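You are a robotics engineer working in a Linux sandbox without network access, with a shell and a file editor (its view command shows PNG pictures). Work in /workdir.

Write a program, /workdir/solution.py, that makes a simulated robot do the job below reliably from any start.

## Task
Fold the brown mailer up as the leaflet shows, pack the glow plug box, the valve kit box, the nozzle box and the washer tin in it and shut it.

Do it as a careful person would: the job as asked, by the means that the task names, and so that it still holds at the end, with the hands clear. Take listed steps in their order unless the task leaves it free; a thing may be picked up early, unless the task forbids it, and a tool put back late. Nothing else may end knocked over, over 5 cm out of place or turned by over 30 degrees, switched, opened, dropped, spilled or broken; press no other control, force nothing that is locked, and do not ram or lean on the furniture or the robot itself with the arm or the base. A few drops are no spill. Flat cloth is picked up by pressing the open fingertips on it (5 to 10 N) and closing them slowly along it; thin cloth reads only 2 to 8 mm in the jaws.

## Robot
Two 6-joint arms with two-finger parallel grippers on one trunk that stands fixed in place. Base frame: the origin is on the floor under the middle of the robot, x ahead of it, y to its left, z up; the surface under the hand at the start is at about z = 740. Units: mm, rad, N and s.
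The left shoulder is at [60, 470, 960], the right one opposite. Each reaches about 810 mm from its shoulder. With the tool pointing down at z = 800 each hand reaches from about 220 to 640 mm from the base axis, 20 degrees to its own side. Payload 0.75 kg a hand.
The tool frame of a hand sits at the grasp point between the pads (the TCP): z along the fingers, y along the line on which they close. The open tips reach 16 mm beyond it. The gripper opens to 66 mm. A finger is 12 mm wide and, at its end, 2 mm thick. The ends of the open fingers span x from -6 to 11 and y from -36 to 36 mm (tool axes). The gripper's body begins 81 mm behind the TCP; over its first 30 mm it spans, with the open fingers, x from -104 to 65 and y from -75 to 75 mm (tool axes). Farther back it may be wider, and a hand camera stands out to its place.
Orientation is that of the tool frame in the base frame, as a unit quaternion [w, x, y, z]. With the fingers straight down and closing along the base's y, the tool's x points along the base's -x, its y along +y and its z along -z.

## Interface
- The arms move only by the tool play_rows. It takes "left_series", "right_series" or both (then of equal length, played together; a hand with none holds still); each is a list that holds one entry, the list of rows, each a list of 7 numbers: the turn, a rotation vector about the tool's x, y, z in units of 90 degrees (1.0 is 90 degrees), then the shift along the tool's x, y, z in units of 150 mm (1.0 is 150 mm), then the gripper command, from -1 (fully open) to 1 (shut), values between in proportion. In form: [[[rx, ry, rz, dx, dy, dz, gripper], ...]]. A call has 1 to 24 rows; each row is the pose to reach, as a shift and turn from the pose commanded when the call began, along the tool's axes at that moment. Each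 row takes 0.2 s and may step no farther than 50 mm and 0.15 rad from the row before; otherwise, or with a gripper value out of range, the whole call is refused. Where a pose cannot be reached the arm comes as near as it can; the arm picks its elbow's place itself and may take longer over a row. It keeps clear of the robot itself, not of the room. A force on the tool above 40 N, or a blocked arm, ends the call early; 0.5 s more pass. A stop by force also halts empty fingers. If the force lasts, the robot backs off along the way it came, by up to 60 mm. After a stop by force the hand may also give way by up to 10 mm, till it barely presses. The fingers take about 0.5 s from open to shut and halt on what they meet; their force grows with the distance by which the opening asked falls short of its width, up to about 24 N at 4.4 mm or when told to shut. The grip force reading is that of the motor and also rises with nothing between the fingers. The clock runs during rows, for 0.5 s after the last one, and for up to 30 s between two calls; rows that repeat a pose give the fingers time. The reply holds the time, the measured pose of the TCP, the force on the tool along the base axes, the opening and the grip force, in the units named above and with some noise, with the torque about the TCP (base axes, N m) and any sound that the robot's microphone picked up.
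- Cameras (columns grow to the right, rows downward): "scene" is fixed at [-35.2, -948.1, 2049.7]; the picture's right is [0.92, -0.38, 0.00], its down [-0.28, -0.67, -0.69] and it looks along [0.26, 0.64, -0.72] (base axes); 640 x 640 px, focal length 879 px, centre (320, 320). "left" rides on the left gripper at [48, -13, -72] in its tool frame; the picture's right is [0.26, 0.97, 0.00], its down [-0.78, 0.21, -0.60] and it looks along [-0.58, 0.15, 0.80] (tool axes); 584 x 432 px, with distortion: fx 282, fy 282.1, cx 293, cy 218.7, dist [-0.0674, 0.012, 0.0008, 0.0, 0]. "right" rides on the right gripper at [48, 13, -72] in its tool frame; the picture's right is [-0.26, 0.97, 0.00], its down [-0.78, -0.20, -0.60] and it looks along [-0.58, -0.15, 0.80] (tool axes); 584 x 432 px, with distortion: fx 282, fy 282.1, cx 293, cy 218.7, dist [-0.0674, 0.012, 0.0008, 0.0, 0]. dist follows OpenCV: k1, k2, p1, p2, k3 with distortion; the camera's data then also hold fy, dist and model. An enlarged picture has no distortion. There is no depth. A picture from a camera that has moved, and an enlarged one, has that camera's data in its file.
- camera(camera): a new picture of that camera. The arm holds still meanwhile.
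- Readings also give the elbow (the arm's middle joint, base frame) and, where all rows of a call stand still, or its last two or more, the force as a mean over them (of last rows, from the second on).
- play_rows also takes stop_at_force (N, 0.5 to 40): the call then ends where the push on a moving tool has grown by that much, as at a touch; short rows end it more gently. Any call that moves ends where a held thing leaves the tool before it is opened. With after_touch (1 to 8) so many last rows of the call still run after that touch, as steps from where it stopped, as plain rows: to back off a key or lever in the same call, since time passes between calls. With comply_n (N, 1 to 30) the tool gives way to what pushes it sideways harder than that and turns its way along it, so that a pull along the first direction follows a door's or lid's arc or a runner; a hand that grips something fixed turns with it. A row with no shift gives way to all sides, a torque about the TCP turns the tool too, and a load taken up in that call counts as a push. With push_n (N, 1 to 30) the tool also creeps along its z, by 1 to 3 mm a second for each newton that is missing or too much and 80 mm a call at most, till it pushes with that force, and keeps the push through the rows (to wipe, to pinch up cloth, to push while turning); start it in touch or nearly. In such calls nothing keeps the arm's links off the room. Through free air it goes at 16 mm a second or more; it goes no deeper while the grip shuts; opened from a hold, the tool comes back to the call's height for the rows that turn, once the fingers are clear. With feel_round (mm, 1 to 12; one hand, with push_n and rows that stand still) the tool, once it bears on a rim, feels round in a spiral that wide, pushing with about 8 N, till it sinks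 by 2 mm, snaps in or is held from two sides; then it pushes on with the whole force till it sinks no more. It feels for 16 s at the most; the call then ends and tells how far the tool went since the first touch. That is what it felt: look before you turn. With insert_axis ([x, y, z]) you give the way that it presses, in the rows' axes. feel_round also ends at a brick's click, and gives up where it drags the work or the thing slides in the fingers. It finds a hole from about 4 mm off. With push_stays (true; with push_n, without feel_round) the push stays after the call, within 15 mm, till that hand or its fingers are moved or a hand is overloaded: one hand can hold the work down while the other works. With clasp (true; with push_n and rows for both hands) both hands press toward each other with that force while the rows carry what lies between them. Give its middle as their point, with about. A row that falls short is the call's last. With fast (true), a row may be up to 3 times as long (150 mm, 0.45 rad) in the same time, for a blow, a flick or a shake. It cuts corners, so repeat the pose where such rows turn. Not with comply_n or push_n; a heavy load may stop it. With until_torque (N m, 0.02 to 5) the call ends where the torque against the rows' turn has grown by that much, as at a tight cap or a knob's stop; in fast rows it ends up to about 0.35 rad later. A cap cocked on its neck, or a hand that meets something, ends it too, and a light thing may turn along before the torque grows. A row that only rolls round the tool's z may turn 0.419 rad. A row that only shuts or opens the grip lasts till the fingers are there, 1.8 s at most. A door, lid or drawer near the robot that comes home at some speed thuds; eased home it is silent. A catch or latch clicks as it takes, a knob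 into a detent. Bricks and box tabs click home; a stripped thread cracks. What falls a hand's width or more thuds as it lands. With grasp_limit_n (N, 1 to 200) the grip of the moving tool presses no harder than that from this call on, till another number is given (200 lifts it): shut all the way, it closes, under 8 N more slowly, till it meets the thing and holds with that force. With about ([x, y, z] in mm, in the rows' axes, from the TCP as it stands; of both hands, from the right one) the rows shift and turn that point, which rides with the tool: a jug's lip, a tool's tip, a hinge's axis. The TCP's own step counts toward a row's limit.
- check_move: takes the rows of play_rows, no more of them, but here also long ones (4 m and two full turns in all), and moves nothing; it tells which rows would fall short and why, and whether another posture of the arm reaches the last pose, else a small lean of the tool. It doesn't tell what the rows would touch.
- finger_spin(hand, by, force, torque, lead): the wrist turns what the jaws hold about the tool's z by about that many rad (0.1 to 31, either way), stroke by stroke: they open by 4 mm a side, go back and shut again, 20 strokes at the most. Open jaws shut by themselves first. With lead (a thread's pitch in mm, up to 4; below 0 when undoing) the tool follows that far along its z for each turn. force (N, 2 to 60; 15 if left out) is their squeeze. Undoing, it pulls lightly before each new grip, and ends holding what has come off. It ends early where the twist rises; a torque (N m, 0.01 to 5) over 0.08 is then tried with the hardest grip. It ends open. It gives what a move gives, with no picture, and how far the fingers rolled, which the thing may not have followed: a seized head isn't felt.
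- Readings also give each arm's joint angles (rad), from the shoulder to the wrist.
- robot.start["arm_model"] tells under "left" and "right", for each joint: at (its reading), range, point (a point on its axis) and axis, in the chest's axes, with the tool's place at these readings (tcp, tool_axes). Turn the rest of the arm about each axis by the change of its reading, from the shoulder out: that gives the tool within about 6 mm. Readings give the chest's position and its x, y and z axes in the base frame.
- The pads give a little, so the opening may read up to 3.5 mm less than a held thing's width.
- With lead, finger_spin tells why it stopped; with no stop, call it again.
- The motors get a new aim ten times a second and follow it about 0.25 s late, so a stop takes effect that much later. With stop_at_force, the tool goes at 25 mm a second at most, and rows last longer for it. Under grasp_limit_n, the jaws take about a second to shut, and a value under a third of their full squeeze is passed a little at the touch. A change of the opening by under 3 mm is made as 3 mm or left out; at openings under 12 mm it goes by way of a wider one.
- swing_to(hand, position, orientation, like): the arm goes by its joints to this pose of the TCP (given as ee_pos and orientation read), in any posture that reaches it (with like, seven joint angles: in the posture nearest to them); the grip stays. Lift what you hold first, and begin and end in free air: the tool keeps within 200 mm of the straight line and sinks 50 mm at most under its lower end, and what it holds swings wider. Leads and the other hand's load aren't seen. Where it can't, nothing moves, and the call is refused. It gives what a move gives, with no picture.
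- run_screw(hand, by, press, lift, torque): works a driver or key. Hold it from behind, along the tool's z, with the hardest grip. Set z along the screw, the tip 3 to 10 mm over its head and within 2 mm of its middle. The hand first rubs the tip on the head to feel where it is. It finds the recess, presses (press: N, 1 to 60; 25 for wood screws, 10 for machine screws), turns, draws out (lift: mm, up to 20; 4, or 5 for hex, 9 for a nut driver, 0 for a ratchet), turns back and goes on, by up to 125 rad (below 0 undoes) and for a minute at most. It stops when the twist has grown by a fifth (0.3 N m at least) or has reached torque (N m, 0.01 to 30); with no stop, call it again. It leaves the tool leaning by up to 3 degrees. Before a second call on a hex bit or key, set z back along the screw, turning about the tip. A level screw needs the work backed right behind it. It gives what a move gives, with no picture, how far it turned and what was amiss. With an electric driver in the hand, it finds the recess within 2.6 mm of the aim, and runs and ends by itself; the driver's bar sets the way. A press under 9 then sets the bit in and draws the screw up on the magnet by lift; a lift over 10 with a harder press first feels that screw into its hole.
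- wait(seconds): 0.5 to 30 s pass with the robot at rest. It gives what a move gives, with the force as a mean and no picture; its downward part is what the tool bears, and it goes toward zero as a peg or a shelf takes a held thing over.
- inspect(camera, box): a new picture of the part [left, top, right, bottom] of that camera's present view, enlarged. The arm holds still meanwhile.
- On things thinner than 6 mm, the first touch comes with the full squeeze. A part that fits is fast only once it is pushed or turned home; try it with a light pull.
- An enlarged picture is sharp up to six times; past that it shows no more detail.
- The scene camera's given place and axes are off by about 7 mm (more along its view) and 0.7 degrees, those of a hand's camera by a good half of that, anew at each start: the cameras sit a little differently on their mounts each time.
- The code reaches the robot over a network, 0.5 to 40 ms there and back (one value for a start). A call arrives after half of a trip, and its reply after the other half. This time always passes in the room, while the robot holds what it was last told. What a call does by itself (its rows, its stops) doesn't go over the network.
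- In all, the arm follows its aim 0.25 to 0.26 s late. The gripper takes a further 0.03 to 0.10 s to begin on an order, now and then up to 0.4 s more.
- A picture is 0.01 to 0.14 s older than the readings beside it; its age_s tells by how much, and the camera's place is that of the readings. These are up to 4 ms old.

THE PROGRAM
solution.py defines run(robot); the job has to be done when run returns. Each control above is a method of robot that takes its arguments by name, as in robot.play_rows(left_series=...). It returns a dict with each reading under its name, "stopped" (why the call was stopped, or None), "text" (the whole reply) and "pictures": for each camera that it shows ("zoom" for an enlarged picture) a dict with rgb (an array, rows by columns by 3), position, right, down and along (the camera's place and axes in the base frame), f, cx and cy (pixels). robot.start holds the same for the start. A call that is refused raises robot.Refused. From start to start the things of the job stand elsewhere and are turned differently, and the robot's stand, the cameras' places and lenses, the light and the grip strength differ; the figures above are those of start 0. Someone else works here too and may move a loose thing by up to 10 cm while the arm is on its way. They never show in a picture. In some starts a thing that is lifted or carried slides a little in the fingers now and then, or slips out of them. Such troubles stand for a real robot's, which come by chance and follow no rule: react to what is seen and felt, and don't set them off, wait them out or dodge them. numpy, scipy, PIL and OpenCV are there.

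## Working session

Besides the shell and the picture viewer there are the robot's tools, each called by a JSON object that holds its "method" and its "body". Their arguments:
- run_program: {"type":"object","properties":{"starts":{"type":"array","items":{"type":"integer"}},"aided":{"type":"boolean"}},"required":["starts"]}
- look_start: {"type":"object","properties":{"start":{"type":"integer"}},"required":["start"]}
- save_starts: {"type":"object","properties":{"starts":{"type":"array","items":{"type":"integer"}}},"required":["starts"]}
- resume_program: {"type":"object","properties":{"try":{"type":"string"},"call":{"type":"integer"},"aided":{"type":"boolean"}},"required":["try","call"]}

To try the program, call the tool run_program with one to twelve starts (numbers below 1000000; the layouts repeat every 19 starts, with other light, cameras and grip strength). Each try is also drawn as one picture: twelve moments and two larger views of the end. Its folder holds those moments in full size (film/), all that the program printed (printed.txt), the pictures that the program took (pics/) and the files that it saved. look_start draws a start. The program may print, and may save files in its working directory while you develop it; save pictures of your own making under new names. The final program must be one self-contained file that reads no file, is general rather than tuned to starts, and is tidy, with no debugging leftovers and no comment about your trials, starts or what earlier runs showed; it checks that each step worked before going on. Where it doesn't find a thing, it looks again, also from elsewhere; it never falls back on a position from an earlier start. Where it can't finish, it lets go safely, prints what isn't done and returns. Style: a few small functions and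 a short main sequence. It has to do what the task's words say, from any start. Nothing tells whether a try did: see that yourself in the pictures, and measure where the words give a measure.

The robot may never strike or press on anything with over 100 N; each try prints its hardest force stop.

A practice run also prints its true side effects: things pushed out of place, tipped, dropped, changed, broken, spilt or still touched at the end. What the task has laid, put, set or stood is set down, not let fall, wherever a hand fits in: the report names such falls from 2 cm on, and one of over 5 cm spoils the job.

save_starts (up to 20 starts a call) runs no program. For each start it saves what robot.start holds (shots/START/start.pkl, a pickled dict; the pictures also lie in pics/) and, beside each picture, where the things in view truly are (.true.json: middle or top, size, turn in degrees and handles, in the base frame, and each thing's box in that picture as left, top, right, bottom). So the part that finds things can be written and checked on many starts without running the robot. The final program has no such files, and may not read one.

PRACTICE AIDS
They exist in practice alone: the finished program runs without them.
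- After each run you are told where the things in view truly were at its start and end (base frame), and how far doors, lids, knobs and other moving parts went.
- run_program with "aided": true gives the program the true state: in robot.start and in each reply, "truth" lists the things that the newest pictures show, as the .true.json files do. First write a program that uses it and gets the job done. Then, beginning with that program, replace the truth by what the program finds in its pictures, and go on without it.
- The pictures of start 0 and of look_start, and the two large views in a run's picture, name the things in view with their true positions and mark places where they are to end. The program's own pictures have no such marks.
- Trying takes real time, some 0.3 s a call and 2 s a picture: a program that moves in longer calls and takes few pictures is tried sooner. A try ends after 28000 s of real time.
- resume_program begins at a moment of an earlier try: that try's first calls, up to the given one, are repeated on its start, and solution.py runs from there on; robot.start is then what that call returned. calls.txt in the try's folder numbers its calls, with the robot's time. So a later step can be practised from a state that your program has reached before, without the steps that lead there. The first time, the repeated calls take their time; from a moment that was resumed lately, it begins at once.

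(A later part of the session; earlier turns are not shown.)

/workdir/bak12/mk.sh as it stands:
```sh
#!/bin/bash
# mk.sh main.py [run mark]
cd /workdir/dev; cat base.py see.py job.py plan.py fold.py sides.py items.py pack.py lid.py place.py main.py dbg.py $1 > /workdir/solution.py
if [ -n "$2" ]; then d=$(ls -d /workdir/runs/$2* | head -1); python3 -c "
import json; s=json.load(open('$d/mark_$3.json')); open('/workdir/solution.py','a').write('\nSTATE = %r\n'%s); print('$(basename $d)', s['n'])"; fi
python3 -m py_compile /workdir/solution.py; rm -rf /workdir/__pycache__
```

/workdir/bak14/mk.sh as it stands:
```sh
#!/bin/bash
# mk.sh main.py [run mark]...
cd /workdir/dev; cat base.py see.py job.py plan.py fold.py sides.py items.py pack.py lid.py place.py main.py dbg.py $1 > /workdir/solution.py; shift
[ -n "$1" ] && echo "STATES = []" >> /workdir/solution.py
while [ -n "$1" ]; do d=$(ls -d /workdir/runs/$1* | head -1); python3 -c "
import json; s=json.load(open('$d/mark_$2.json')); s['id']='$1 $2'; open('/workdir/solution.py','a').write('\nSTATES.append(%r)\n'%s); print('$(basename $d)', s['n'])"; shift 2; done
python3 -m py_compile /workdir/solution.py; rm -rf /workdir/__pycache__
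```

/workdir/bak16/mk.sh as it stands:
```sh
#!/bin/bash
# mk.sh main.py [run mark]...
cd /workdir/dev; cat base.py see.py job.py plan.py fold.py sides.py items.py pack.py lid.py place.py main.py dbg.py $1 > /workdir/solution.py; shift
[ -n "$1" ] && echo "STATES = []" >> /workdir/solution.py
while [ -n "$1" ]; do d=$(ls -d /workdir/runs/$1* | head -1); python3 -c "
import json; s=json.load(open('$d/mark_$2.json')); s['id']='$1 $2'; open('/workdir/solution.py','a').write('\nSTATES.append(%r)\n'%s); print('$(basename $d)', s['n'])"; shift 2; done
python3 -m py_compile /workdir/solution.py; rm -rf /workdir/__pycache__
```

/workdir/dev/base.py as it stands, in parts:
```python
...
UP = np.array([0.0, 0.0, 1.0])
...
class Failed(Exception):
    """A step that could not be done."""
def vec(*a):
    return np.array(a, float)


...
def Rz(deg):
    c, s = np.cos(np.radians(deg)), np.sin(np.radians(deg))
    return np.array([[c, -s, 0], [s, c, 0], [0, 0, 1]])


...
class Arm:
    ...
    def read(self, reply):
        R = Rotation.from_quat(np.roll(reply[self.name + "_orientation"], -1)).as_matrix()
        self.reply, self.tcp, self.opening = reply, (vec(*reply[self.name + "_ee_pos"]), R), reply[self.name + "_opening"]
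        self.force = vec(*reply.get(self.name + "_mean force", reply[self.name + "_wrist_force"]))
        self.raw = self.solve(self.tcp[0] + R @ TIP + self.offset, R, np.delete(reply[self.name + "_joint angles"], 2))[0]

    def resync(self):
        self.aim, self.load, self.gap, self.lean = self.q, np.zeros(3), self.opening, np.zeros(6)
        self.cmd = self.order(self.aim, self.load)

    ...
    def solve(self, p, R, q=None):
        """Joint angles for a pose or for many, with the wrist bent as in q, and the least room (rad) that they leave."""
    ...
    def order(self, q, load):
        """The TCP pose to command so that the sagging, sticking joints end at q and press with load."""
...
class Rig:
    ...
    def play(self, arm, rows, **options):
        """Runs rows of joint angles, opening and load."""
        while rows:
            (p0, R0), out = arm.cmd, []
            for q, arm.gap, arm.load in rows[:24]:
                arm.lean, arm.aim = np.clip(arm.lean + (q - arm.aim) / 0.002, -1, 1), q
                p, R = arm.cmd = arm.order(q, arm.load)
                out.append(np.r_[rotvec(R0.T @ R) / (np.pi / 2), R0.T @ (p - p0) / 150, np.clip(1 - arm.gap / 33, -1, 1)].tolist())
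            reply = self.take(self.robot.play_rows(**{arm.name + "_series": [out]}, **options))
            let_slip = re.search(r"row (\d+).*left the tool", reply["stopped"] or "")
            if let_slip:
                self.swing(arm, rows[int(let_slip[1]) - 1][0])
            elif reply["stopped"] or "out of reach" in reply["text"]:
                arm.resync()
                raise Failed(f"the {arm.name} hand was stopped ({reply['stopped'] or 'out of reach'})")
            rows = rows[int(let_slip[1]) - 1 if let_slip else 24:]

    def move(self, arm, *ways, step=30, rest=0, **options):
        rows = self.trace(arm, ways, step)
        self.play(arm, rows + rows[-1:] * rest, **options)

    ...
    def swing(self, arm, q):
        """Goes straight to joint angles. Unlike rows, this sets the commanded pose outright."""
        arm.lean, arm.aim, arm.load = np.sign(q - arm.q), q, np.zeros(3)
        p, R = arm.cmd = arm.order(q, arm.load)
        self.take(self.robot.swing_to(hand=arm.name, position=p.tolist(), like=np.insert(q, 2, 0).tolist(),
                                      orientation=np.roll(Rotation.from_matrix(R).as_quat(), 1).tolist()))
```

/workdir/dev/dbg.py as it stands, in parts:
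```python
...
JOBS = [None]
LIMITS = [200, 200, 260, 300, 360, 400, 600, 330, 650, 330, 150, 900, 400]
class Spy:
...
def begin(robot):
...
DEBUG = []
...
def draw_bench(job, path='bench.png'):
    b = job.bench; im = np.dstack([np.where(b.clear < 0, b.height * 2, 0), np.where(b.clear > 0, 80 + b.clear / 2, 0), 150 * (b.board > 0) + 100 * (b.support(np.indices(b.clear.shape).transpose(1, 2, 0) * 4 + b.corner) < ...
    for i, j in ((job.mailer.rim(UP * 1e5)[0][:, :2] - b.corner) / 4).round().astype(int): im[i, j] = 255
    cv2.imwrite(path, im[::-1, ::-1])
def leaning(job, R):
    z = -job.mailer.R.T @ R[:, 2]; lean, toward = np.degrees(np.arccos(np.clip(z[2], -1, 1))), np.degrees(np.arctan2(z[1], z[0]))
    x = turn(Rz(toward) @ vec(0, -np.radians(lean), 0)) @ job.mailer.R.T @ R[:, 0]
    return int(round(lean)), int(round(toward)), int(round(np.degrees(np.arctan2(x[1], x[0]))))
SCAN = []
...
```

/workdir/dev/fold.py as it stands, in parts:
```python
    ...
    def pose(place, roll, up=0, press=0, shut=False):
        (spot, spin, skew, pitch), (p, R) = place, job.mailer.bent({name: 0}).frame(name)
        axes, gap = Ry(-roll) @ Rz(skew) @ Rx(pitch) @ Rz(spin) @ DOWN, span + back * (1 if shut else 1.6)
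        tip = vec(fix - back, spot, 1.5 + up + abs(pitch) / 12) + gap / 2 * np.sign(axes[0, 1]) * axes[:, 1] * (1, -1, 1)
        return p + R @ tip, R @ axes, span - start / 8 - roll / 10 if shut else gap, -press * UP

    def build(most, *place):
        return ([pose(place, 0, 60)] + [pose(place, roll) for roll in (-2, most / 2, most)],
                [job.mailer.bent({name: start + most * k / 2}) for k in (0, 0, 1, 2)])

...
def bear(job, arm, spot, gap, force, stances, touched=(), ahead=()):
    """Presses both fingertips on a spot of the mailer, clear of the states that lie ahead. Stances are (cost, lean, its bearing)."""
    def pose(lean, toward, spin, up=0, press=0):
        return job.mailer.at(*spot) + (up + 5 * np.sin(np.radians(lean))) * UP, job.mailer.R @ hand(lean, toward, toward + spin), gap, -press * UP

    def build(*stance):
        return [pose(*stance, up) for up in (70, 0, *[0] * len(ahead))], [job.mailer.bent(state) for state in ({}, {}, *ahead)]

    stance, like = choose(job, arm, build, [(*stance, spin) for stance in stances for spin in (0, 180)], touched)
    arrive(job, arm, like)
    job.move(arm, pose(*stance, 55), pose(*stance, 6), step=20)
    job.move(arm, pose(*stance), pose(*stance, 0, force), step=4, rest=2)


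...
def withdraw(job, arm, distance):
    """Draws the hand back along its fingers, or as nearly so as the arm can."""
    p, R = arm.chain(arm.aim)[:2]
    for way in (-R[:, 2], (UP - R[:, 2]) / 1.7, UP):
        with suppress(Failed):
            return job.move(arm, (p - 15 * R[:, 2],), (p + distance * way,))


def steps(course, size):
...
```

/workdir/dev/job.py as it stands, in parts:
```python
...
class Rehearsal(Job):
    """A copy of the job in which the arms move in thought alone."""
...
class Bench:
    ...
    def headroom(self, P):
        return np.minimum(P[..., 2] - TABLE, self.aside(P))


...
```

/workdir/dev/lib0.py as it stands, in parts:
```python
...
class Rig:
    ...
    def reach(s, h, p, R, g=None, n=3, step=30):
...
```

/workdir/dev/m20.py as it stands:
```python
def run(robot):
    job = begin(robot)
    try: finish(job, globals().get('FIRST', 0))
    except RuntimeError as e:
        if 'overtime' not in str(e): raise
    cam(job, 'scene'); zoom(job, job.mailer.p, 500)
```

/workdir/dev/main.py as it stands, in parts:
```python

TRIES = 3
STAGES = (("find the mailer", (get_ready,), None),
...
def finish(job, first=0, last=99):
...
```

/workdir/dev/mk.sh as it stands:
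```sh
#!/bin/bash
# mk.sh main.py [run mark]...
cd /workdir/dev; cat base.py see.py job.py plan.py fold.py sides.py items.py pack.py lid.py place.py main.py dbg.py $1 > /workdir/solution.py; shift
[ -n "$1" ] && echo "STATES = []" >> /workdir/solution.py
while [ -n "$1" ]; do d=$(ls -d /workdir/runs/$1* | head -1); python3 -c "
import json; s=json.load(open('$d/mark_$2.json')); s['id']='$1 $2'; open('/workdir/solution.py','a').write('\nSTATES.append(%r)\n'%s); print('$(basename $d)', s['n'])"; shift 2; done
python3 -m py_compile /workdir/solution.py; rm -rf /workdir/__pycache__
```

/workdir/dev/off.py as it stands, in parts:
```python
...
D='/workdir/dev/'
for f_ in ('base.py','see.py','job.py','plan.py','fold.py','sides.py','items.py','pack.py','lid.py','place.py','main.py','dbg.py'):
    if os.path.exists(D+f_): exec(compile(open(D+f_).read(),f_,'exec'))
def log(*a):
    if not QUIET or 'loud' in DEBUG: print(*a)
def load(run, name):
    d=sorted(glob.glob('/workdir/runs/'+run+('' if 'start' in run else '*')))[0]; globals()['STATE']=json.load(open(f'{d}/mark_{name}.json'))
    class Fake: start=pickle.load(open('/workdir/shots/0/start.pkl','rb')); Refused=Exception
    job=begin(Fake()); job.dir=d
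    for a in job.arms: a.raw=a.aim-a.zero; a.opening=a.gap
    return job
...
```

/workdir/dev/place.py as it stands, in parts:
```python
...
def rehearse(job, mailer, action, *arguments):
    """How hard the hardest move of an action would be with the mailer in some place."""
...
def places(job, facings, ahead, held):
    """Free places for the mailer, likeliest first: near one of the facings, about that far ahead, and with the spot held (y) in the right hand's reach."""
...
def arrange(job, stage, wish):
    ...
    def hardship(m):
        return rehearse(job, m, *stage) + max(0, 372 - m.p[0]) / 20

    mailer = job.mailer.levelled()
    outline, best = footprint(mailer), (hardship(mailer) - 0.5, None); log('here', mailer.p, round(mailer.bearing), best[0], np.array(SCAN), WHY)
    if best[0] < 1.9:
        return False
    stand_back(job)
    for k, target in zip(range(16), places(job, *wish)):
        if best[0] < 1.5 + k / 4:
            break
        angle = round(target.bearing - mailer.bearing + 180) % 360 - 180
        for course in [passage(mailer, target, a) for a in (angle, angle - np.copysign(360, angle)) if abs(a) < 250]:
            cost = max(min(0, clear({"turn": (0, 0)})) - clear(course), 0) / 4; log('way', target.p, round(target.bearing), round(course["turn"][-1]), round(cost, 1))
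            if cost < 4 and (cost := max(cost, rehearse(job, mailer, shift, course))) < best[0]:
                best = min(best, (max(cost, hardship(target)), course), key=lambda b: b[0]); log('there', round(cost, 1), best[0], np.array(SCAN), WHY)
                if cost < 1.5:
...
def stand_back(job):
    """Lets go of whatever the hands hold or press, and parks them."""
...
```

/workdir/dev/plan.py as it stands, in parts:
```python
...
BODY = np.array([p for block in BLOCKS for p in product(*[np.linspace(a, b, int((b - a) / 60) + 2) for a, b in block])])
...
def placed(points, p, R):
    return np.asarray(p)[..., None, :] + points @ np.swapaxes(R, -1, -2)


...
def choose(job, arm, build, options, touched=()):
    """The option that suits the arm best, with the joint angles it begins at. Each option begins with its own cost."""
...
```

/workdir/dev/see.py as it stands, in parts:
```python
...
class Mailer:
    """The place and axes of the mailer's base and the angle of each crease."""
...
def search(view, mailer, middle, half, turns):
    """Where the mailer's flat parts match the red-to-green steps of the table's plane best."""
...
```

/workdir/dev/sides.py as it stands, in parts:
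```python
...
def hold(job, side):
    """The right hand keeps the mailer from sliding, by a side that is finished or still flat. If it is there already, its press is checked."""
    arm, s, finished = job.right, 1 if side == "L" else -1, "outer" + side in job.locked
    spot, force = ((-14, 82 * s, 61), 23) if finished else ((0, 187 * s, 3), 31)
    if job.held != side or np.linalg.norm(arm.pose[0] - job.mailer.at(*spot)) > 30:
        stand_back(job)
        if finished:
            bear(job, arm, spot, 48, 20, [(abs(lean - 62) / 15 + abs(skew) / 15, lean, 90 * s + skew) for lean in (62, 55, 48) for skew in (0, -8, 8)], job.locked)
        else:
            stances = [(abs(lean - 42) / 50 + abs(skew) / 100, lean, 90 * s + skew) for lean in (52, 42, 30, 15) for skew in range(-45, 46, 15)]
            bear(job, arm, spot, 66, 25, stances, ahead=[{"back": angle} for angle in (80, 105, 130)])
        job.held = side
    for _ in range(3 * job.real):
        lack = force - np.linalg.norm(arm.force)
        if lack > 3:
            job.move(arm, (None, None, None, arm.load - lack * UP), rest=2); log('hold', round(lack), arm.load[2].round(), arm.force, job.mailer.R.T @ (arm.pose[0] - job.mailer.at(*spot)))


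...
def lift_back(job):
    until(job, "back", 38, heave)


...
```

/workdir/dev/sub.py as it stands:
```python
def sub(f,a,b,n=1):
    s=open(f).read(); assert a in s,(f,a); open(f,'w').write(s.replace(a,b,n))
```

```bash
cd /workdir/dev; python3 - <<'EOF'
from sub import sub
sub('base.py', '''            (p0, R0), out = arm.cmd, []
''', '''            (p0, R0), out, orders = arm.cmd, [], []
''')
sub('base.py', '''                p, R = arm.cmd = arm.order(q, arm.load)
                out.append''', '''                p, R = arm.cmd = arm.order(q, arm.load)
                orders.append((q, arm.gap, arm.load, arm.cmd))
                out.append''')
sub('base.py', '''            if let_slip:
                self.swing(arm, rows[int(let_slip[1]) - 1][0])
            elif reply["stopped"] or "out of reach" in reply["text"]:
                arm.resync()
                raise Failed(f"the {arm.name} hand was stopped ({reply['stopped'] or 'out of reach'})")
''', '''            if let_slip:
                self.swing(arm, rows[int(let_slip[1]) - 1][0])
            elif reply["stopped"]:
                arm.resync()
                raise Failed(f"the {arm.name} hand was {reply['stopped']}")
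            elif short := re.search(r"out of reach.*?row (\\d+)", reply["text"]):
                arm.aim, arm.gap, arm.load, arm.cmd = orders[int(short[1]) - 1]
                raise Failed(f"the {arm.name} hand fell short")
''')
sub('fold.py', '''    stance, like = choose(job, arm, build, [(*stance, spin) for stance in stances for spin in (0, 180)], touched)
''', '''    def overhang(*stance):
        return max(0, 205 + arm.offset[0] - placed(BODY, *pose(*stance)[:2])[:, 0].min())

    options = [(cost + overhang(*stance, spin) / 25, *stance, spin) for cost, *stance in stances for spin in (0, 180)]
    stance, like = choose(job, arm, build, options, touched)
''')
sub('sides.py', '''    for _ in range(3 * job.real):
        lack = force - np.linalg.norm(arm.force)
        if lack > 3:
            job.move(arm, (None, None, None, arm.load - lack * UP), rest=2); log(''', '''    with suppress(Failed):
        for _ in range(3 * job.real):
            if (lack := force - np.linalg.norm(arm.force)) > 3:
                job.move(arm, (None, None, None, arm.load - lack * UP), rest=2); log(''')
EOF
cat > t62.py <<'EOF'
exec(open('/workdir/dev/off.py').read())
survey=lambda *a:None
job=load('096_start62','s3'); draw_bench(job,'/workdir/pics/m.png'); print(job.mailer.angles, job.right.offset, job.left.zero)
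for place in ((372,66,20),):
    m=Mailer(vec(*place[:2],740),Rz(place[2]),job.mailer.angles); r=Rehearsal(job,m); stand_back(r); DEBUG[:]=['loud']
    try: lift_back(r)
    except Failed as e: print(e)
EOF
python3 t62.py | cut -c1-220 | head -40; python3 -c "
import cv2; im=cv2.imread('/workdir/pics/m.png'); cv2.imwrite('/workdir/pics/m.png',cv2.resize(im,None,fx=2,fy=2))"
```

```text
{'base': 0.0, 'front': 81.86736101536798, 'back': 0.0, 'lid': 0.0, 'flap': 0.0, 'front earL': 0.0, 'back earL': 0.0, 'wingL': 0.0, 'outerL': 0.0, 'topL': 0.0, 'innerL': 0.0, 'front earR': 0.0, 'back earR': 0.0, 'wingR': 
choose 1.76 [44, 7, -90, 0, -8]
landed -0.1 [-0.7 -0.6  1. ]
edge 51.72 3.8 [-0.7 -0.6  1. ]
rolled 47.1 44 [-0.7 -0.6  1. ]
choose 1.77 [44, 7, -90, 0, -8]
landed -0.1 [-0.7 -0.6  1. ]
edge 47.39941058920041 4.9 [-0.7 -0.6  1. ]
rolled 42.77941058920041 44 [-0.7 -0.6  1. ]
choose 0.43 [30, -90, 0]
choose 6 None
  why (18, -3, -37, -1) 1 [ 1.5  0.7  1.4 -3.1]room=16.0|[ 1.6  0.8  1.2 -3.1]room=16.0|[ 1.5  0.8  1.2 -3.1]room=16.0|JUMP||JUMP|JUMP[ 2.5 -3.   0.8 -0.1]room=6.2|JUMPwingL=0.5|room=14.9
  why (18, -3, -37, -1) -1 |||||JUMP|JUMP[ 2.5  0.2 -0.8  3. ]|JUMP|
  why (18, -3, -37, 1) 1 room=16.0|room=16.0|room=16.0|||JUMP|JUMP[ 2.4 -2.9  0.8  3. ]room=0.6|JUMP|room=9.6
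  why (18, -3, -37, 1) -1 [ 1.4 -2.4 -1.4 -3.1]|[ 1.5 -2.3 -1.2 -3.1]|[ 1.5 -2.3 -1.2 -3.1]|JUMP[ 1.8 -2.3 -0.8  3. ]||JUMP|||
choose 6 None
  why (18, -3, -37, -1) 1 [ 1.5  0.7  1.4 -3.1]room=16.0|[ 1.6  0.8  1.2 -3.1]room=16.0|[ 1.5  0.8  1.2 -3.1]room=16.0|JUMP|room=0.4|room=0.5|room=9.7|room=11.9|room=16.0
  why (18, -3, -37, -1) -1 ||||||JUMP[ 2.4 -0.3 -0.8  3.1]|JUMP|
  why (18, -3, -37, 1) 1 room=16.0|room=16.0|room=16.0|room=0.3|||JUMP[2.4 2.8 0.7 3.1]room=3.0|JUMProom=4.0|room=16.0
  why (18, -3, -37, 1) -1 [ 1.4 -2.4 -1.4 -3.1]|[ 1.5 -2.3 -1.2 -3.1]|[ 1.5 -2.3 -1.2 -3.1]|JUMP|||||
choose 6 None
  why (18, -3, -37, -1) 1 floor=16.0|room=16.0|room=16.0|room=7.8|room=1.6|room=0.8|room=9.7|room=11.9|room=16.0
  why (18, -3, -37, -1) -1 ||||||JUMP[ 2.4 -0.3 -0.8  3.1]|JUMP|
  why (18, -3, -37, 1) 1 floor=16.0|room=16.0|room=16.0|room=8.0|room=1.1||JUMP[2.4 2.8 0.7 3.1]room=3.0|JUMProom=4.0|room=16.0
  why (18, -3, -37, 1) -1 ||||||||
choose 6 None
  why (18, -3, -37, -1) 1 room=16.0|[ 1.5  0.7  1.3 -3. ]room=16.0|room=4.1|[ 1.8  0.6  0.8 -3. ]|[ 2.1  0.6  0.2 -3.1]|JUMProom=0.4|room=3.6|JUMP|JUMP
  why (18, -3, -37, -1) -1 |||||JUMP[ 2.3  0.6 -0.3  3.1]|[ 2.4  0.6 -0.7  3. ]|JUMP|JUMP
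  why (18, -3, -37, 1) 1 room=16.0|room=16.0|room=5.5|||JUMP[ 2.3 -2.6  0.2  3.1]||JUMP|JUMP
  why (18, -3, -37, 1) -1 |[ 1.5 -2.4 -1.3 -2.9]||[ 1.8 -2.5 -0.8 -3. ]|[ 2.1 -2.6 -0.2 -3.1]|JUMP|||JUMP
choose 6 None
  why (18, -3, -37, -1) 1 [ 1.5  0.7  1.4 -3.1]room=16.0|[ 1.6  0.8  1.2 -3.1]room=16.0|[ 1.5  0.8  1.2 -3.1]room=16.0|JUMP||JUMP|JUMP[ 2.5 -3.   0.8 -0.1]room=6.2|JUMPwingL=0.5|room=14.9
  why (18, -3, -37, -1) -1 |||||JUMP|JUMP[ 2.5  0.2 -0.8  3. ]|JUMP|
  why (18, -3, -37, 1) 1 room=16.0|room=16.0|room=16.0|||JUMP|JUMP[ 2.4 -2.9  0.8  3. ]room=0.6|JUMP|room=9.6
  why (18, -3, -37, 1) -1 [ 1.4 -2.4 -1.4 -3.1]|[ 1.5 -2.3 -1.2 -3.1]|[ 1.5 -2.3 -1.2 -3.1]|JUMP[ 1.8 -2.3 -0.8  3. ]||JUMP|||
the left hand has no way to get there
```

View /workdir/pics/m.png

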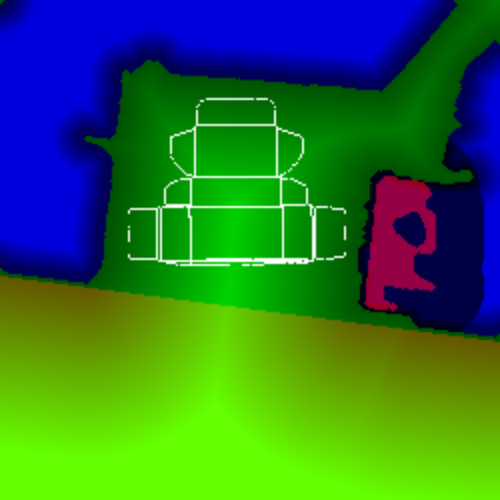

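```bash
cd /workdir/dev; python3 -c "
import cv2,glob,numpy as np
f=sorted(glob.glob('/workdir/runs/096_start62/pics/*scene.png'))
a=cv2.imread(f[1] if len(f)>1 else f[0])[60:520,100:640]; g=sorted(glob.glob('/workdir/runs/096_start62/pics/*left.png')); print(g[:9])
b=cv2.imread(g[2]); c=np.zeros((460,584,3),'u1'); c[:432]=b
cv2.imwrite('/workdir/pics/m.png',np.hstack([a,c]))"; python3 - <<'EOF'
import json
for n in range(19):
    T=json.load(open(f'/workdir/shots/{n}/pics/000_scene.true.json'))['things']
    m=[t for t in T if t['name']=='brown mailer'][0]
    print(n,m['centre'][:2],[(t['name'],[int(x) for x in t.get('centre',t.get('top'))],[int(x) for x in t.get('size',[])]) for t in T if 'mailer' not in t['name'] and t['name'] not in('spares board','nozzle box','valve kit box','glow plug box','washer tin') and 0<t.get('centre',t.get('top'))[1]-m['centre'][1]<520 and t.get('centre',t.get('top'))[0]<750])
EOF
```

```text
['/workdir/runs/096_start62/pics/000_left.png', '/workdir/runs/096_start62/pics/023_left.png', '/workdir/runs/096_start62/pics/026_left.png', '/workdir/runs/096_start62/pics/028_left.png', '/workdir/runs/096_start62/pics/030_left.png', '/workdir/runs/096_start62/pics/033_left.png', '/workdir/runs/096_start62/pics/035_left.png', '/workdir/runs/096_start62/pics/037_left.png', '/workdir/runs/096_start62/pics/045_left.png']
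0 [368.0, 226.0] []
1 [397.0, 155.0] []
2 [438.0, 228.0] []
3 [403.0, 209.0] []
4 [379.0, 329.0] []
5 [372.0, 10.0] []
6 [377.0, 210.0] []
7 [441.0, 225.0] []
8 [360.0, 241.0] []
9 [388.0, 231.0] []
10 [378.0, 193.0] []
11 [353.0, 149.0] []
12 [481.0, 341.0] []
13 [302.0, 328.0] []
14 [388.0, 127.0] []
15 [375.0, 359.0] []
16 [375.0, 136.0] []
17 [371.0, 315.0] []
18 [372.0, 259.0] []
```

View /workdir/pics/m.png

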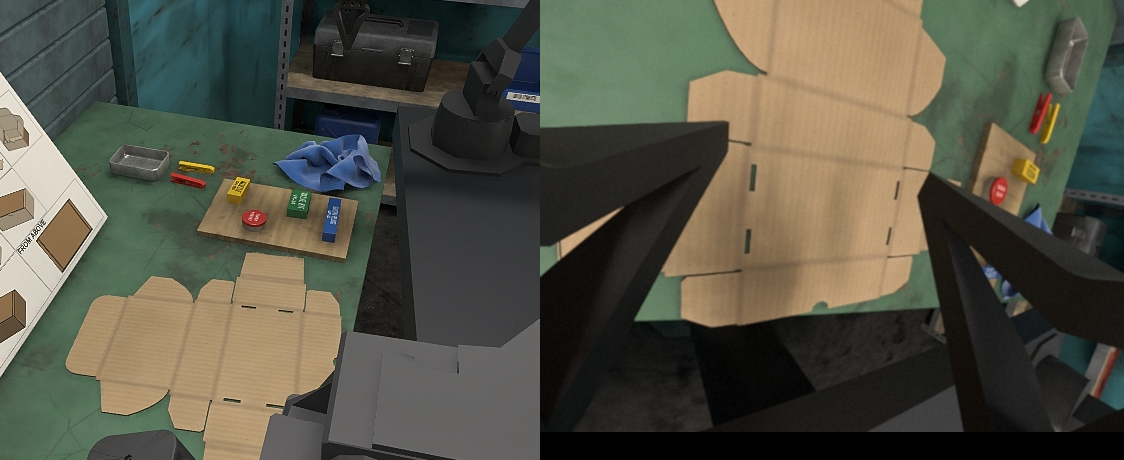

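```bash
cd /workdir/dev; python3 -c "
import cv2,glob,numpy as np
g=sorted(glob.glob('/workdir/runs/096_start62/pics/*left.png'))
im=[cv2.resize(cv2.imread(g[k]),None,fx=.6,fy=.6,interpolation=cv2.INTER_AREA) for k in (1,3,4,5,6,7)]
cv2.imwrite('/workdir/pics/m.png',np.vstack([np.hstack(im[:3]),np.hstack(im[3:])]))"; cat layouts.txt
```

```text
095_start38 095_start39 095_start40 087_start22 087_start23 095_start43 095_start44 087_start26 087_start27 095_start47 087_start29 086_start11 095_start50 095_start51 087_start33 095_start34 095_start35 095_start36 095_start37 
```

View /workdir/pics/m.png

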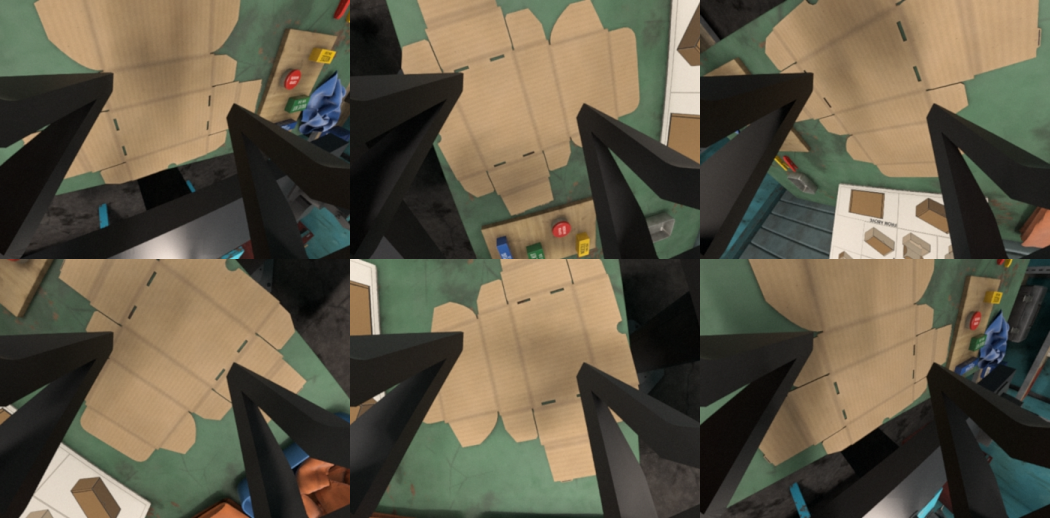

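```bash
cd /workdir/dev; cat > t62.py <<'EOF'
exec(open('/workdir/dev/off.py').read())
survey=lambda *a:None
job=load('096_start62','s3')
def explain(job, arm, build, options, touched):
    for o in options[:2]:
        ways, ms = build(*o)
        for w in ways:
            B=placed(BODY,*w[:2]); h=job.bench.headroom(B); k=h.argmin(); print(o, leaning(job,w[1]), BODY[k], B[k], round(h[k]), arm.solve(*w[:2])[0][3:])
    raise SystemExit
for place in ((372,66,20),):
    m=Mailer(vec(*place[:2],740),Rz(place[2]),{**job.mailer.angles,'back earL':36}); r=Rehearsal(job,m); stand_back(r); DEBUG[:]=['loud']
    try: lift_back(r)
    except Failed as e: print(e)
EOF
python3 t62.py | cut -c1-220 | head -40
```

```text
choose 0.43 [30, -90, 0]
choose 6 None
(18, -3, -37, -1) (46, 34, -10) [ 17. -75. -88.] [477.7 355.4 815.8] -34 [ 0.7  1.4 -3.1]
(18, -3, -37, -1) (46, 34, -10) [  17.  -75. -115.] [456.7 326.9 787.9] -33 [ 0.8  1.2 -3.1]
(18, -3, -37, -1) (46, 34, -10) [  17.  -75. -115.] [460.6 316.1 790.3] -17 [ 0.8  1.2 -3.1]
(18, -3, -37, -1) (31, 59, -18) [ 17. -75. -88.] [430.3 295.3 804.9] 23 [0.8 0.7 3. ]
(18, -3, -37, -1) (31, 99, -28) [-22. -75. -88.] [369.4 291.4 812.1] 30 [1.3 0.2 2.4]
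(18, -3, -37, -1) (42, 114, -43) [-22. -75. -88.] [363.6 292.8 807.5] 25 [2.9 0.3 0.5]
(18, -3, -37, -1) (56, 123, -62) [-115.   24. -112.] [241.  264.1 739.5] 0 [-3.   0.8 -0.1]
(18, -3, -37, -1) (46, 104, -52) [-22. -75. -88.] [382.8 299.2 800.3] 18 [2.5 0.5 0.7]
(18, -3, -37, -1) (45, 79, -42) [ -22.  -75. -115.] [399.6 325.2 799.3] -13 [1.6 0.6 1.7]
(18, -3, -37, 1) (46, 34, 170) [-22.  75. -88.] [482.  355.4 813.2] -37 [0.7 1.4 0.1]
(18, -3, -37, 1) (46, 34, 170) [ -22.   75. -115.] [460.9 326.9 785.3] -37 [0.8 1.2 0. ]
(18, -3, -37, 1) (46, 34, 170) [-22.  75. -88.] [453.3 300.4 769. ] -20 [0.8 1.2 0. ]
(18, -3, -37, 1) (31, 59, 162) [-22.  75. -88.] [435.2 295.3 804.3] 22 [ 0.8  0.8 -0.1]
(18, -3, -37, 1) (31, 99, 152) [ 17.  75. -88.] [374.2 291.1 813.7] 32 [ 1.2  0.3 -0.7]
(18, -3, -37, 1) (42, 114, 137) [ 17.  75. -88.] [367.4 291.7 810.6] 29 [ 2.9  0.3 -2.6]
(18, -3, -37, 1) (56, 123, 118) [  25.   -30.  -214.3] [205.1 273.3 870.8] 15 [-2.9  0.8  3. ]
(18, -3, -37, 1) (46, 104, 128) [ 17.  75. -88.] [386.3 297.7 803.5] 22 [ 2.5  0.5 -2.4]
(18, -3, -37, 1) (45, 79, 138) [  17.   75. -115.] [404.1 324.  801.1] -6 [ 1.6  0.6 -1.4]
```

```bash
cd /workdir/dev; cat > t62.py <<'EOF'
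exec(open('/workdir/dev/off.py').read())
from multiprocessing import Pool
import time
survey=lambda *a:None
job=load('096_start62','s3'); job=Rehearsal(job,job.mailer); stand_back(job)
def one(m):
    t=time.process_time(); c=rehearse(job,m,lift_back); return '(%d,%d,%d) %.1f %s %.1fs'%(*m.p[:2],m.bearing,c,np.array(SCAN),time.process_time()-t)
ms=[m for k,m in zip(range(60),places(job,(12,),400,-185))]
with Pool(2) as P:
    for k,o in enumerate(P.map(one,ms)):
        if 'inf' not in o or k>15: print(k,o)
EOF
time python3 t62.py | cut -c1-220
```

```text
16 (408,0,35) inf [] 0.3s
17 (360,18,0) 2.8 [2.8 2.8 0.8 1.6] 1.3s
18 (396,48,35) inf [2.  2.  0.7] 0.9s
19 (432,0,25) inf [] 0.2s
20 (396,36,-14) inf [2.8 2.8 0.7] 1.2s
21 (360,24,-4) 4.2 [2.7 2.7 0.9 4.2] 1.4s
22 (444,12,35) inf [] 0.2s
23 (432,0,15) inf [] 0.2s
24 (384,66,10) inf [2.  2.  0.2] 0.9s
25 (396,24,-29) inf [3.8 3.8 0.9] 1.2s
26 (420,18,-9) inf [] 0.2s
27 (336,48,0) 3.2 [1.6 1.6 0.6 3.2] 1.0s
28 (396,54,-39) inf [1.6 1.6 1.3] 0.8s
29 (360,42,-14) inf [2.1 2.1 0.7] 1.0s
30 (372,6,10) 4.0 [3.8 3.8 0.6 4. ] 1.3s
31 (420,12,-19) inf [] 0.2s
32 (432,0,45) inf [] 0.2s
33 (372,48,-24) inf [2.1 2.1 0.9] 1.0s
34 (324,18,5) 2.2 [2.  2.2 0.8 2.1] 1.3s
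35 (420,42,-24) inf [3.8 3.8 0.7] 1.1s
36 (432,48,-34) inf [3.8 3.8 0.7] 1.1s
37 (420,72,-49) inf [1.5 1.5 3.9] 0.8s
38 (384,6,-9) inf [3.8] 0.5s
39 (360,12,-24) inf [2.8 2.8 1.3] 1.1s
40 (432,0,5) inf [] 0.2s
41 (408,18,-39) inf [] 0.2s
42 (432,42,-44) inf [] 0.2s
43 (456,48,35) inf [] 0.2s
44 (432,48,-4) inf [3.8 3.8 0.4] 1.0s
45 (336,54,-4) inf [1.5 1.5 0.6] 0.9s
46 (372,6,-34) inf [3.8 3.8 4.5] 1.2s
47 (324,72,10) inf [0.8 0.8 0.3] 0.7s
48 (432,0,55) inf [] 0.2s
49 (372,30,30) inf [2.  2.  0.6] 0.9s
50 (432,102,-59) inf [1.6 1.6] 0.7s
51 (420,42,-54) inf [] 0.3s
52 (456,-18,40) inf [] 0.3s
53 (324,18,-14) inf [2.2 2.2 1.1] 1.0s
54 (384,66,0) inf [2.1 2.1 0.3] 0.9s
55 (324,18,-4) 2.2 [2.2 2.2 1.  1.7] 1.0s
56 (432,12,-29) inf [] 0.3s
57 (468,12,45) inf [] 0.3s
58 (444,48,45) inf [] 0.3s
59 (456,66,-49) inf [] 0.3s
real	0m26.372s
user	0m45.344s
sys	0m0.372s
```

```bash
cd /workdir/dev; python3 - <<'EOF'
from sub import sub
sub('place.py', 'zip(range(16), places', 'zip(range(60), places')
sub('main.py', 'TRIES = 3', 'TRIES = 4')
sub('dbg.py', 'LIMITS = [200, 200, 260, 300, 360, 400,', 'LIMITS = [200, 200, 260, 300, 360, 450,')
EOF
cat > m22.py <<'EOF'
def run(robot):
    job = begin(robot)
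    try: finish(job, 0, 6)
    except RuntimeError as e:
        if 'overtime' not in str(e): raise
EOF
./mk.sh m20.py; time ./fk.sh 0 | grep -v "^choose\|^thread\|^gauge\|^@\|^landed\|^edge\|^rolled\|^hold\|^way\|^there" | head -40
```

```text
ok 0 493 calls 86 pics 1185 s
lens [0. 0. 0.]
lens [0. 0. 0.]
offset [-0.2 1.5 0. ]
== mark s0 33 36
== mark s1 63 80.6
here [368.3 228.4 740. ] 4 0.06641689592570144 [0.4 0.3] []
== mark s2 93 122.60000000000001
here [367. 223.8 740. ] 4 0.6606035420266492 [0.3 0.9] []
== mark s3 116 180.59999999999994
here [367.6 221.2 740. ] 5 1.6858112495138866 [2.] []
gripped 2.5
== mark s4 136 220.3999999999999
here [369.1 221.7 740. ] 5 0.7730588428008112 [0.8 0.7 1.1] []
== mark s5 190 342.49999999999983
here [370. 224.3 740. ] 5 5.304486338219803 [0.7 0.6 1.6 5.4 0.3 0.3 5.7] []
gripped 2.5
here [398.6 205.2 740. ] -20 2.756801013830991 [0.5 0.7 0.2 0.8 3.3 0.3 0.6 1.5] []
gripped 2.5
gripped 2.5
stroke 0.0 0.0 0.0 tab 217.0 1.5 ears 0 0 596.8 tips [-29.8 90.7 29.4] [-29.8 88.3 28.8] err [0.1 -0. 0. ] F [-0.4 -0.8 1. ] pred [-14.9 5.5 31.4] op 2.5 0.1
stroke 0.0 0.0 0.0 tab 217.0 1.5 ears 0 0 601.3 tips [-29.8 90.7 29.4] [-29.8 88.3 28.8] err [0.1 -0. 0. ] F [-0.4 -0.8 1. ] pred [-14.9 5.5 31.4] op 2.5 0.1
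free 0.0 0.0 0.0 tab 217.0 1.5 ears 0 0 603.5 tips [-29.7 108.7 34.4] [-29.6 70.1 24. ] err [0.1 -0. 0. ] F [-0.4 -0.8 1. ] pred [-8.3 3.7 6. ] op 40.0 0.1
== mark s6 312 604.6
here [399. 211.4 740. ] -20 2.1232324056270255 [2.6 1.4] []
gripped 2.5
here [395.3 180.4 740. ] -10 0.6405211790842489 [0.4 1.1 1.1] []
gripped 2.5
== mark s7 371 736.0000000000003
here [395.9 178.3 740. ] -10 inf [] [Failed('the right hand has no way to get there'), 1]
gripped 2.5
here [385.1 178.7 740. ] 170 0.7680614376717343 [0.8 1.3 1.1 0.5 0.3 0. 0.8 0.3] [Failed('the right hand has no way to get there'), 1]
gripped 2.5
gripped 2.5
stroke 0.0 0.0 0.0 tab 217.0 1.5 ears 0 0 965.3 tips [-15.2 -90.7 29.5] [-15.2 -88.3 28.8] err [-0.1 0. 0.1] F [0.6 0.7 1. ] pred [16.5 -9.7 29.2] op 2.5 0.1
stroke 0.0 0.0 0.0 tab 217.0 1.5 ears 0 0 969.8 tips [-15.2 -90.7 29.5] [-15.2 -88.3 28.8] err [-0.1 0. 0.1] F [0.6 0.7 1. ] pred [16.5 -9.7 29.2] op 2.5 0.1
free 0.0 0.0 0.0 tab 217.0 1.5 ears 0 0 972.0 tips [-15.2 -108.7 34.4] [-15.4 -70.1 24.1] err [-0.1 0. 0.1] F [0.6 0.7 1. ] pred [8.2 -5.4 3.4] op 40.0 0.1
== mark s8 490 973.1
here [388.2 177.2 740. ] 170 0.14 [0.3 0.6] [Failed('the right hand has no way to get there'), 1]
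gripped 2.5
real	2m50.142s
user	3m44.690s
sys	0m20.423s
```

```bash
cd /workdir/dev; ./mk.sh m22.py
```

```text
(no output)
```

{"method": "run_program", "body": {"starts": [71,72,77,78,80,81,83,84,85,86,88,89], "aided": true}}

```text
start 71: the program ran to its end; ended at 469 s after 224 calls; force stops 0; side effects: none; picture: runs/104_start71/film.png
truly, at the start (base frame, mm): brown mailer middle [388.0, 128.0, 741.0], turned -76.0 degrees; glow plug box middle [536.0, -216.0, 762.0], turned -86.0 degrees; brown mailer inside top [392.0, 129.0, 743.0], turned -76.0 degrees; valve kit box middle [471.0, -187.0, 761.0], turned -86.0 degrees; nozzle box middle [355.0, -182.0, 762.0], turned -92.0 degrees; washer tin middle [407.0, -261.0, 761.0], turned -89.0 degrees; brown mailer front wall middle [308.0, 107.0, 741.0], turned to 0.0 degrees (shut 90.0, open 0.0); brown mailer right front ear middle [337.0, -3.0, 741.0], turned to -0.0 degrees (shut 90.0, open 0.0); brown mailer right outer wall middle [418.0, 9.0, 741.0], turned to -0.0 degrees (shut 90.0, open 0.0); brown mailer left front ear middle [281.0, 218.0, 741.0], turned to -0.0 degrees (shut 90.0, open 0.0); brown mailer back wall middle [469.0, 148.0, 741.0], turned to -0.0 degrees (shut 90.0, open 0.0); brown mailer right wall top middle [426.0, -23.0, 741.0], turned to 0.0 degrees (shut 90.0, open 0.0); brown mailer left outer wall middle [358.0, 246.0, 741.0], turned to -0.0 degrees (shut 90.0, open 0.0); brown mailer right back ear middle [495.0, 38.0, 741.0], turned to 0.0 degrees (shut 90.0, open 0.0); brown mailer right inner wall middle [434.0, -53.0, 741.0], turned to 0.0 degrees (shut 90.0, open 0.0); brown mailer left wall top middle [350.0, 278.0, 741.0], turned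 to 0.0 degrees (shut 90.0, open 0.0)
truly, at the end (base frame, mm): brown mailer middle [407.0, 109.0, 742.0], turned -85.0 degrees; glow plug box middle [536.0, -216.0, 762.0], turned -86.0 degrees; brown mailer inside top [411.0, 109.0, 743.0], turned -85.0 degrees; valve kit box middle [471.0, -187.0, 761.0], turned -86.0 degrees; nozzle box middle [355.0, -182.0, 762.0], turned -92.0 degrees; washer tin middle [407.0, -261.0, 761.0], turned -89.0 degrees; orange t-shirt middle [350.0, 513.0, 783.0], its own corners (two of the hem, then the upper outer ends) [[232.0, 502.0, 749.0], [387.0, 533.0, 745.0], [263.0, 389.0, 756.0], [265.0, 586.0, 749.0]], the middle of its top edge [485.0, 455.0, 746.0], 14% lying open; blue cloth middle [403.0, -434.0, 758.0], its own corners [[519.0, -391.0, 751.0], [483.0, -473.0, 741.0], [305.0, -427.0, 741.0], [401.0, -343.0, 748.0]], 26% lying open; laundry tray middle [358.0, 506.0, 762.0], turned -84.0 degrees; brown mailer left inner wall middle [390.0, 288.0, 760.0], turned to 37.8 degrees (shut 90.0, open 0.0); brown mailer left lid wing middle [463.0, 218.0, 852.0], turned to 1.3 degrees (shut 90.0, open 0.0); brown mailer left front ear middle [339.0, 217.0, 769.0], turned to -0.8 degrees (shut 90.0, open 0.0); brown mailer left wall top middle [393.0, 263.0, 742.0], turned to 1.3 degrees (shut 90.0, open 0.0); brown mailer left outer wall middle [396.0, 231.0, 742.0], turned to 0.1 degrees (shut 90.0, open 0.0); brown mailer left back ear middle [453.0, 227.0, 769.0], turned to 0.7 degrees (shut 90.0, open 0.0); brown mailer tuck flap middle [482.0, 116.0, 929.0], turned to -0.0 degrees (shut 90.0, open 0.0)
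truly, parts that move: brown mailer front wall turns from 90 (shut) to 0 (open) degrees: 0 at the start, 0 to 143 on the way, 83.3 at the end; brown mailer right front ear turns from 90 (shut) to 0 (open) degrees: -0 at the start, -13.9 to -0 on the way, -0.8 at the end; brown mailer right outer wall turns from 90 (shut) to 0 (open) degrees: -0 at the start, -1.1 to 1.8 on the way, -0.2 at the end; brown mailer left front ear turns from 90 (shut) to 0 (open) degrees: -0 at the start, -13.9 to -0 on the way, -0.8 at the end; brown mailer back wall turns from 90 (shut) to 0 (open) degrees: -0 at the start, -0 to 141.5 on the way, 83.1 at the end; brown mailer right wall top turns from 90 (shut) to 0 (open) degrees: 0 at the start, -0.3 to 0.3 on the way, -0.2 at the end; brown mailer left outer wall turns from 90 (shut) to 0 (open) degrees: -0 at the start, -8.3 to 0.3 on the way, 0.1 at the end; brown mailer right back ear turns from 90 (shut) to 0 (open) degrees: 0 at the start, -11.2 to 0.9 on the way, -0.8 at the end

start 72: the program ran to its end; ended at 566 s after 299 calls; force stops 6, the hardest at 51 N; side effects: none; picture: runs/104_start72/film.png
truly, at the start (base frame, mm): brown mailer middle [375.0, 359.0, 741.0], turned -67.0 degrees; glow plug box middle [571.0, 43.0, 762.0], turned -77.0 degrees; brown mailer inside top [379.0, 360.0, 743.0], turned -67.0 degrees; valve kit box middle [502.0, 61.0, 761.0], turned -77.0 degrees; nozzle box middle [387.0, 49.0, 762.0], turned -83.0 degrees; washer tin middle [450.0, -21.0, 761.0], turned -80.0 degrees; brown mailer left outer wall middle [326.0, 471.0, 741.0], turned to -0.0 degrees (shut 90.0, open 0.0); brown mailer left back ear middle [405.0, 495.0, 741.0], turned to 0.0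 degrees (shut 90.0, open 0.0); brown mailer left wall top middle [314.0, 501.0, 741.0], turned to 0.0 degrees (shut 90.0, open 0.0); brown mailer back wall middle [451.0, 392.0, 741.0], turned to -0.0 degrees (shut 90.0, open 0.0); brown mailer left inner wall middle [301.0, 530.0, 741.0], turned to 0.0 degrees (shut 90.0, open 0.0); brown mailer left front ear middle [255.0, 430.0, 741.0], turned to -0.0 degrees (shut 90.0, open 0.0); brown mailer left lid wing middle [486.0, 519.0, 741.0], turned to 0.0 degrees (shut 90.0, open 0.0); brown mailer front wall middle [299.0, 326.0, 741.0], turned to 0.0 degrees (shut 90.0, open 0.0); brown mailer lid middle [526.0, 424.0, 741.0], turned to -0.0 degrees (shut 90.0, open 0.0); brown mailer right back ear middle [495.0, 287.0, 741.0], turned to 0.0 degrees (shut 90.0, open 0.0)
truly, at the end (base frame, mm): brown mailer middle [352.0, 309.0, 742.0], turned -107.0 degrees; glow plug box middle [572.0, 35.0, 762.0], turned -78.0 degrees; brown mailer inside top [356.0, 308.0, 743.0], turned -107.0 degrees; valve kit box middle [504.0, 55.0, 761.0], turned -78.0 degrees; nozzle box middle [370.0, 41.0, 762.0], turned -52.0 degrees; washer tin middle [450.0, -27.0, 761.0], turned -81.0 degrees; brown mailer left front ear middle [327.0, 434.0, 769.0], turned to -13.0 degrees (shut 90.0, open 0.0); brown mailer front wall middle [299.0, 325.0, 770.0], turned to 87.3 degrees (shut 90.0, open 0.0); brown mailer left back ear middle [446.0, 394.0, 771.0], turned to 37.5 degrees (shut 90.0, open 0.0); brown mailer left outer wall middle [388.0, 426.0, 742.0], turned to -0.0 degrees (shut 90.0, open 0.0); brown mailer left lid wing middle [512.0, 368.0, 817.0], turned to 0.6 degrees (shut 90.0, open 0.0); brown mailer left wall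 top middle [397.0, 457.0, 742.0], turned to 2.1 degrees (shut 90.0, open 0.0); brown mailer left inner wall middle [406.0, 487.0, 743.0], turned to 0.6 degrees (shut 90.0, open 0.0); brown mailer lid middle [482.0, 269.0, 816.0], turned to -0.2 degrees (shut 90.0, open 0.0); brown mailer back wall middle [424.0, 287.0, 761.0], turned to 42.8 degrees (shut 90.0, open 0.0); brown mailer tuck flap middle [536.0, 253.0, 869.0], turned to 0.7 degrees (shut 90.0, open 0.0)
truly, parts that move: brown mailer left outer wall turns from 90 (shut) to 0 (open) degrees: -0 at the start, -0.3 to 14 on the way, -0 at the end; brown mailer left back ear turns from 90 (shut) to 0 (open) degrees: 0 at the start, 0 to 98.3 on the way, 37.5 at the end; brown mailer left wall top turns from 90 (shut) to 0 (open) degrees: 0 at the start, -0.3 to 17.1 on the way, 2.1 at the end; brown mailer back wall turns from 90 (shut) to 0 (open) degrees: -0 at the start, -0.6 to 49.9 on the way, 42.8 at the end; brown mailer left inner wall turns from 90 (shut) to 0 (open) degrees: 0 at the start, -0.4 to 15 on the way, 0.6 at the end; brown mailer left front ear turns from 90 (shut) to 0 (open) degrees: -0 at the start, -27.6 to 1 on the way, -13 at the end; brown mailer left lid wing turns from 90 (shut) to 0 (open) degrees: 0 at the start, 0 to 0.7 on the way, 0.6 at the end; brown mailer front wall turns from 90 (shut) to 0 (open) degrees: 0 at the start, 0 to 147.9 on the way, 87.3 at the end
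Not done: fold up the back wall, fold the left side, fold the left wing, fold the right side, fold the right wing, find the things, pack the things, shut the lid. The reason: the left hand was stopped in row 3 (left hand): the force on the tool passed its limit at 47 N (the readings are from after the stop); the commanded pose is now the measured one.

start 77: the program ran to its end; ended at 506 s after 219 calls; force stops 0; side effects: none; picture: runs/104_start77/film.png
truly, at the start (base frame, mm): brown mailer middle [397.0, 155.0, 741.0], turned -64.0 degrees; glow plug box middle [515.0, -230.0, 762.0], turned -93.0 degrees; brown mailer inside top [400.0, 157.0, 743.0], turned -64.0 degrees; valve kit box middle [454.0, -193.0, 761.0], turned -93.0 degrees; nozzle box middle [340.0, -173.0, 762.0], turned -99.0 degrees; washer tin middle [381.0, -258.0, 761.0], turned -96.0 degrees; brown mailer front wall middle [322.0, 119.0, 741.0], turned to 0.0 degrees (shut 90.0, open 0.0); brown mailer back wall middle [471.0, 192.0, 741.0], turned to -0.0 degrees (shut 90.0, open 0.0); brown mailer right outer wall middle [451.0, 46.0, 741.0], turned to -0.0 degrees (shut 90.0, open 0.0); brown mailer right front ear middle [374.0, 17.0, 741.0], turned to -0.0 degrees (shut 90.0, open 0.0); brown mailer left outer wall middle [342.0, 265.0, 741.0], turned to -0.0 degrees (shut 90.0, open 0.0); brown mailer left front ear middle [273.0, 221.0, 741.0], turned to -0.0 degrees (shut 90.0, open 0.0); brown mailer right back ear middle [520.0, 90.0, 741.0], turned to 0.0 degrees (shut 90.0, open 0.0); brown mailer right wall top middle [465.0, 17.0, 741.0], turned to 0.0 degrees (shut 90.0, open 0.0); brown mailer left back ear middle [419.0, 293.0, 741.0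], turned to 0.0 degrees (shut 90.0, open 0.0); brown mailer left wall top middle [328.0, 294.0, 741.0], turned to 0.0 degrees (shut 90.0, open 0.0)
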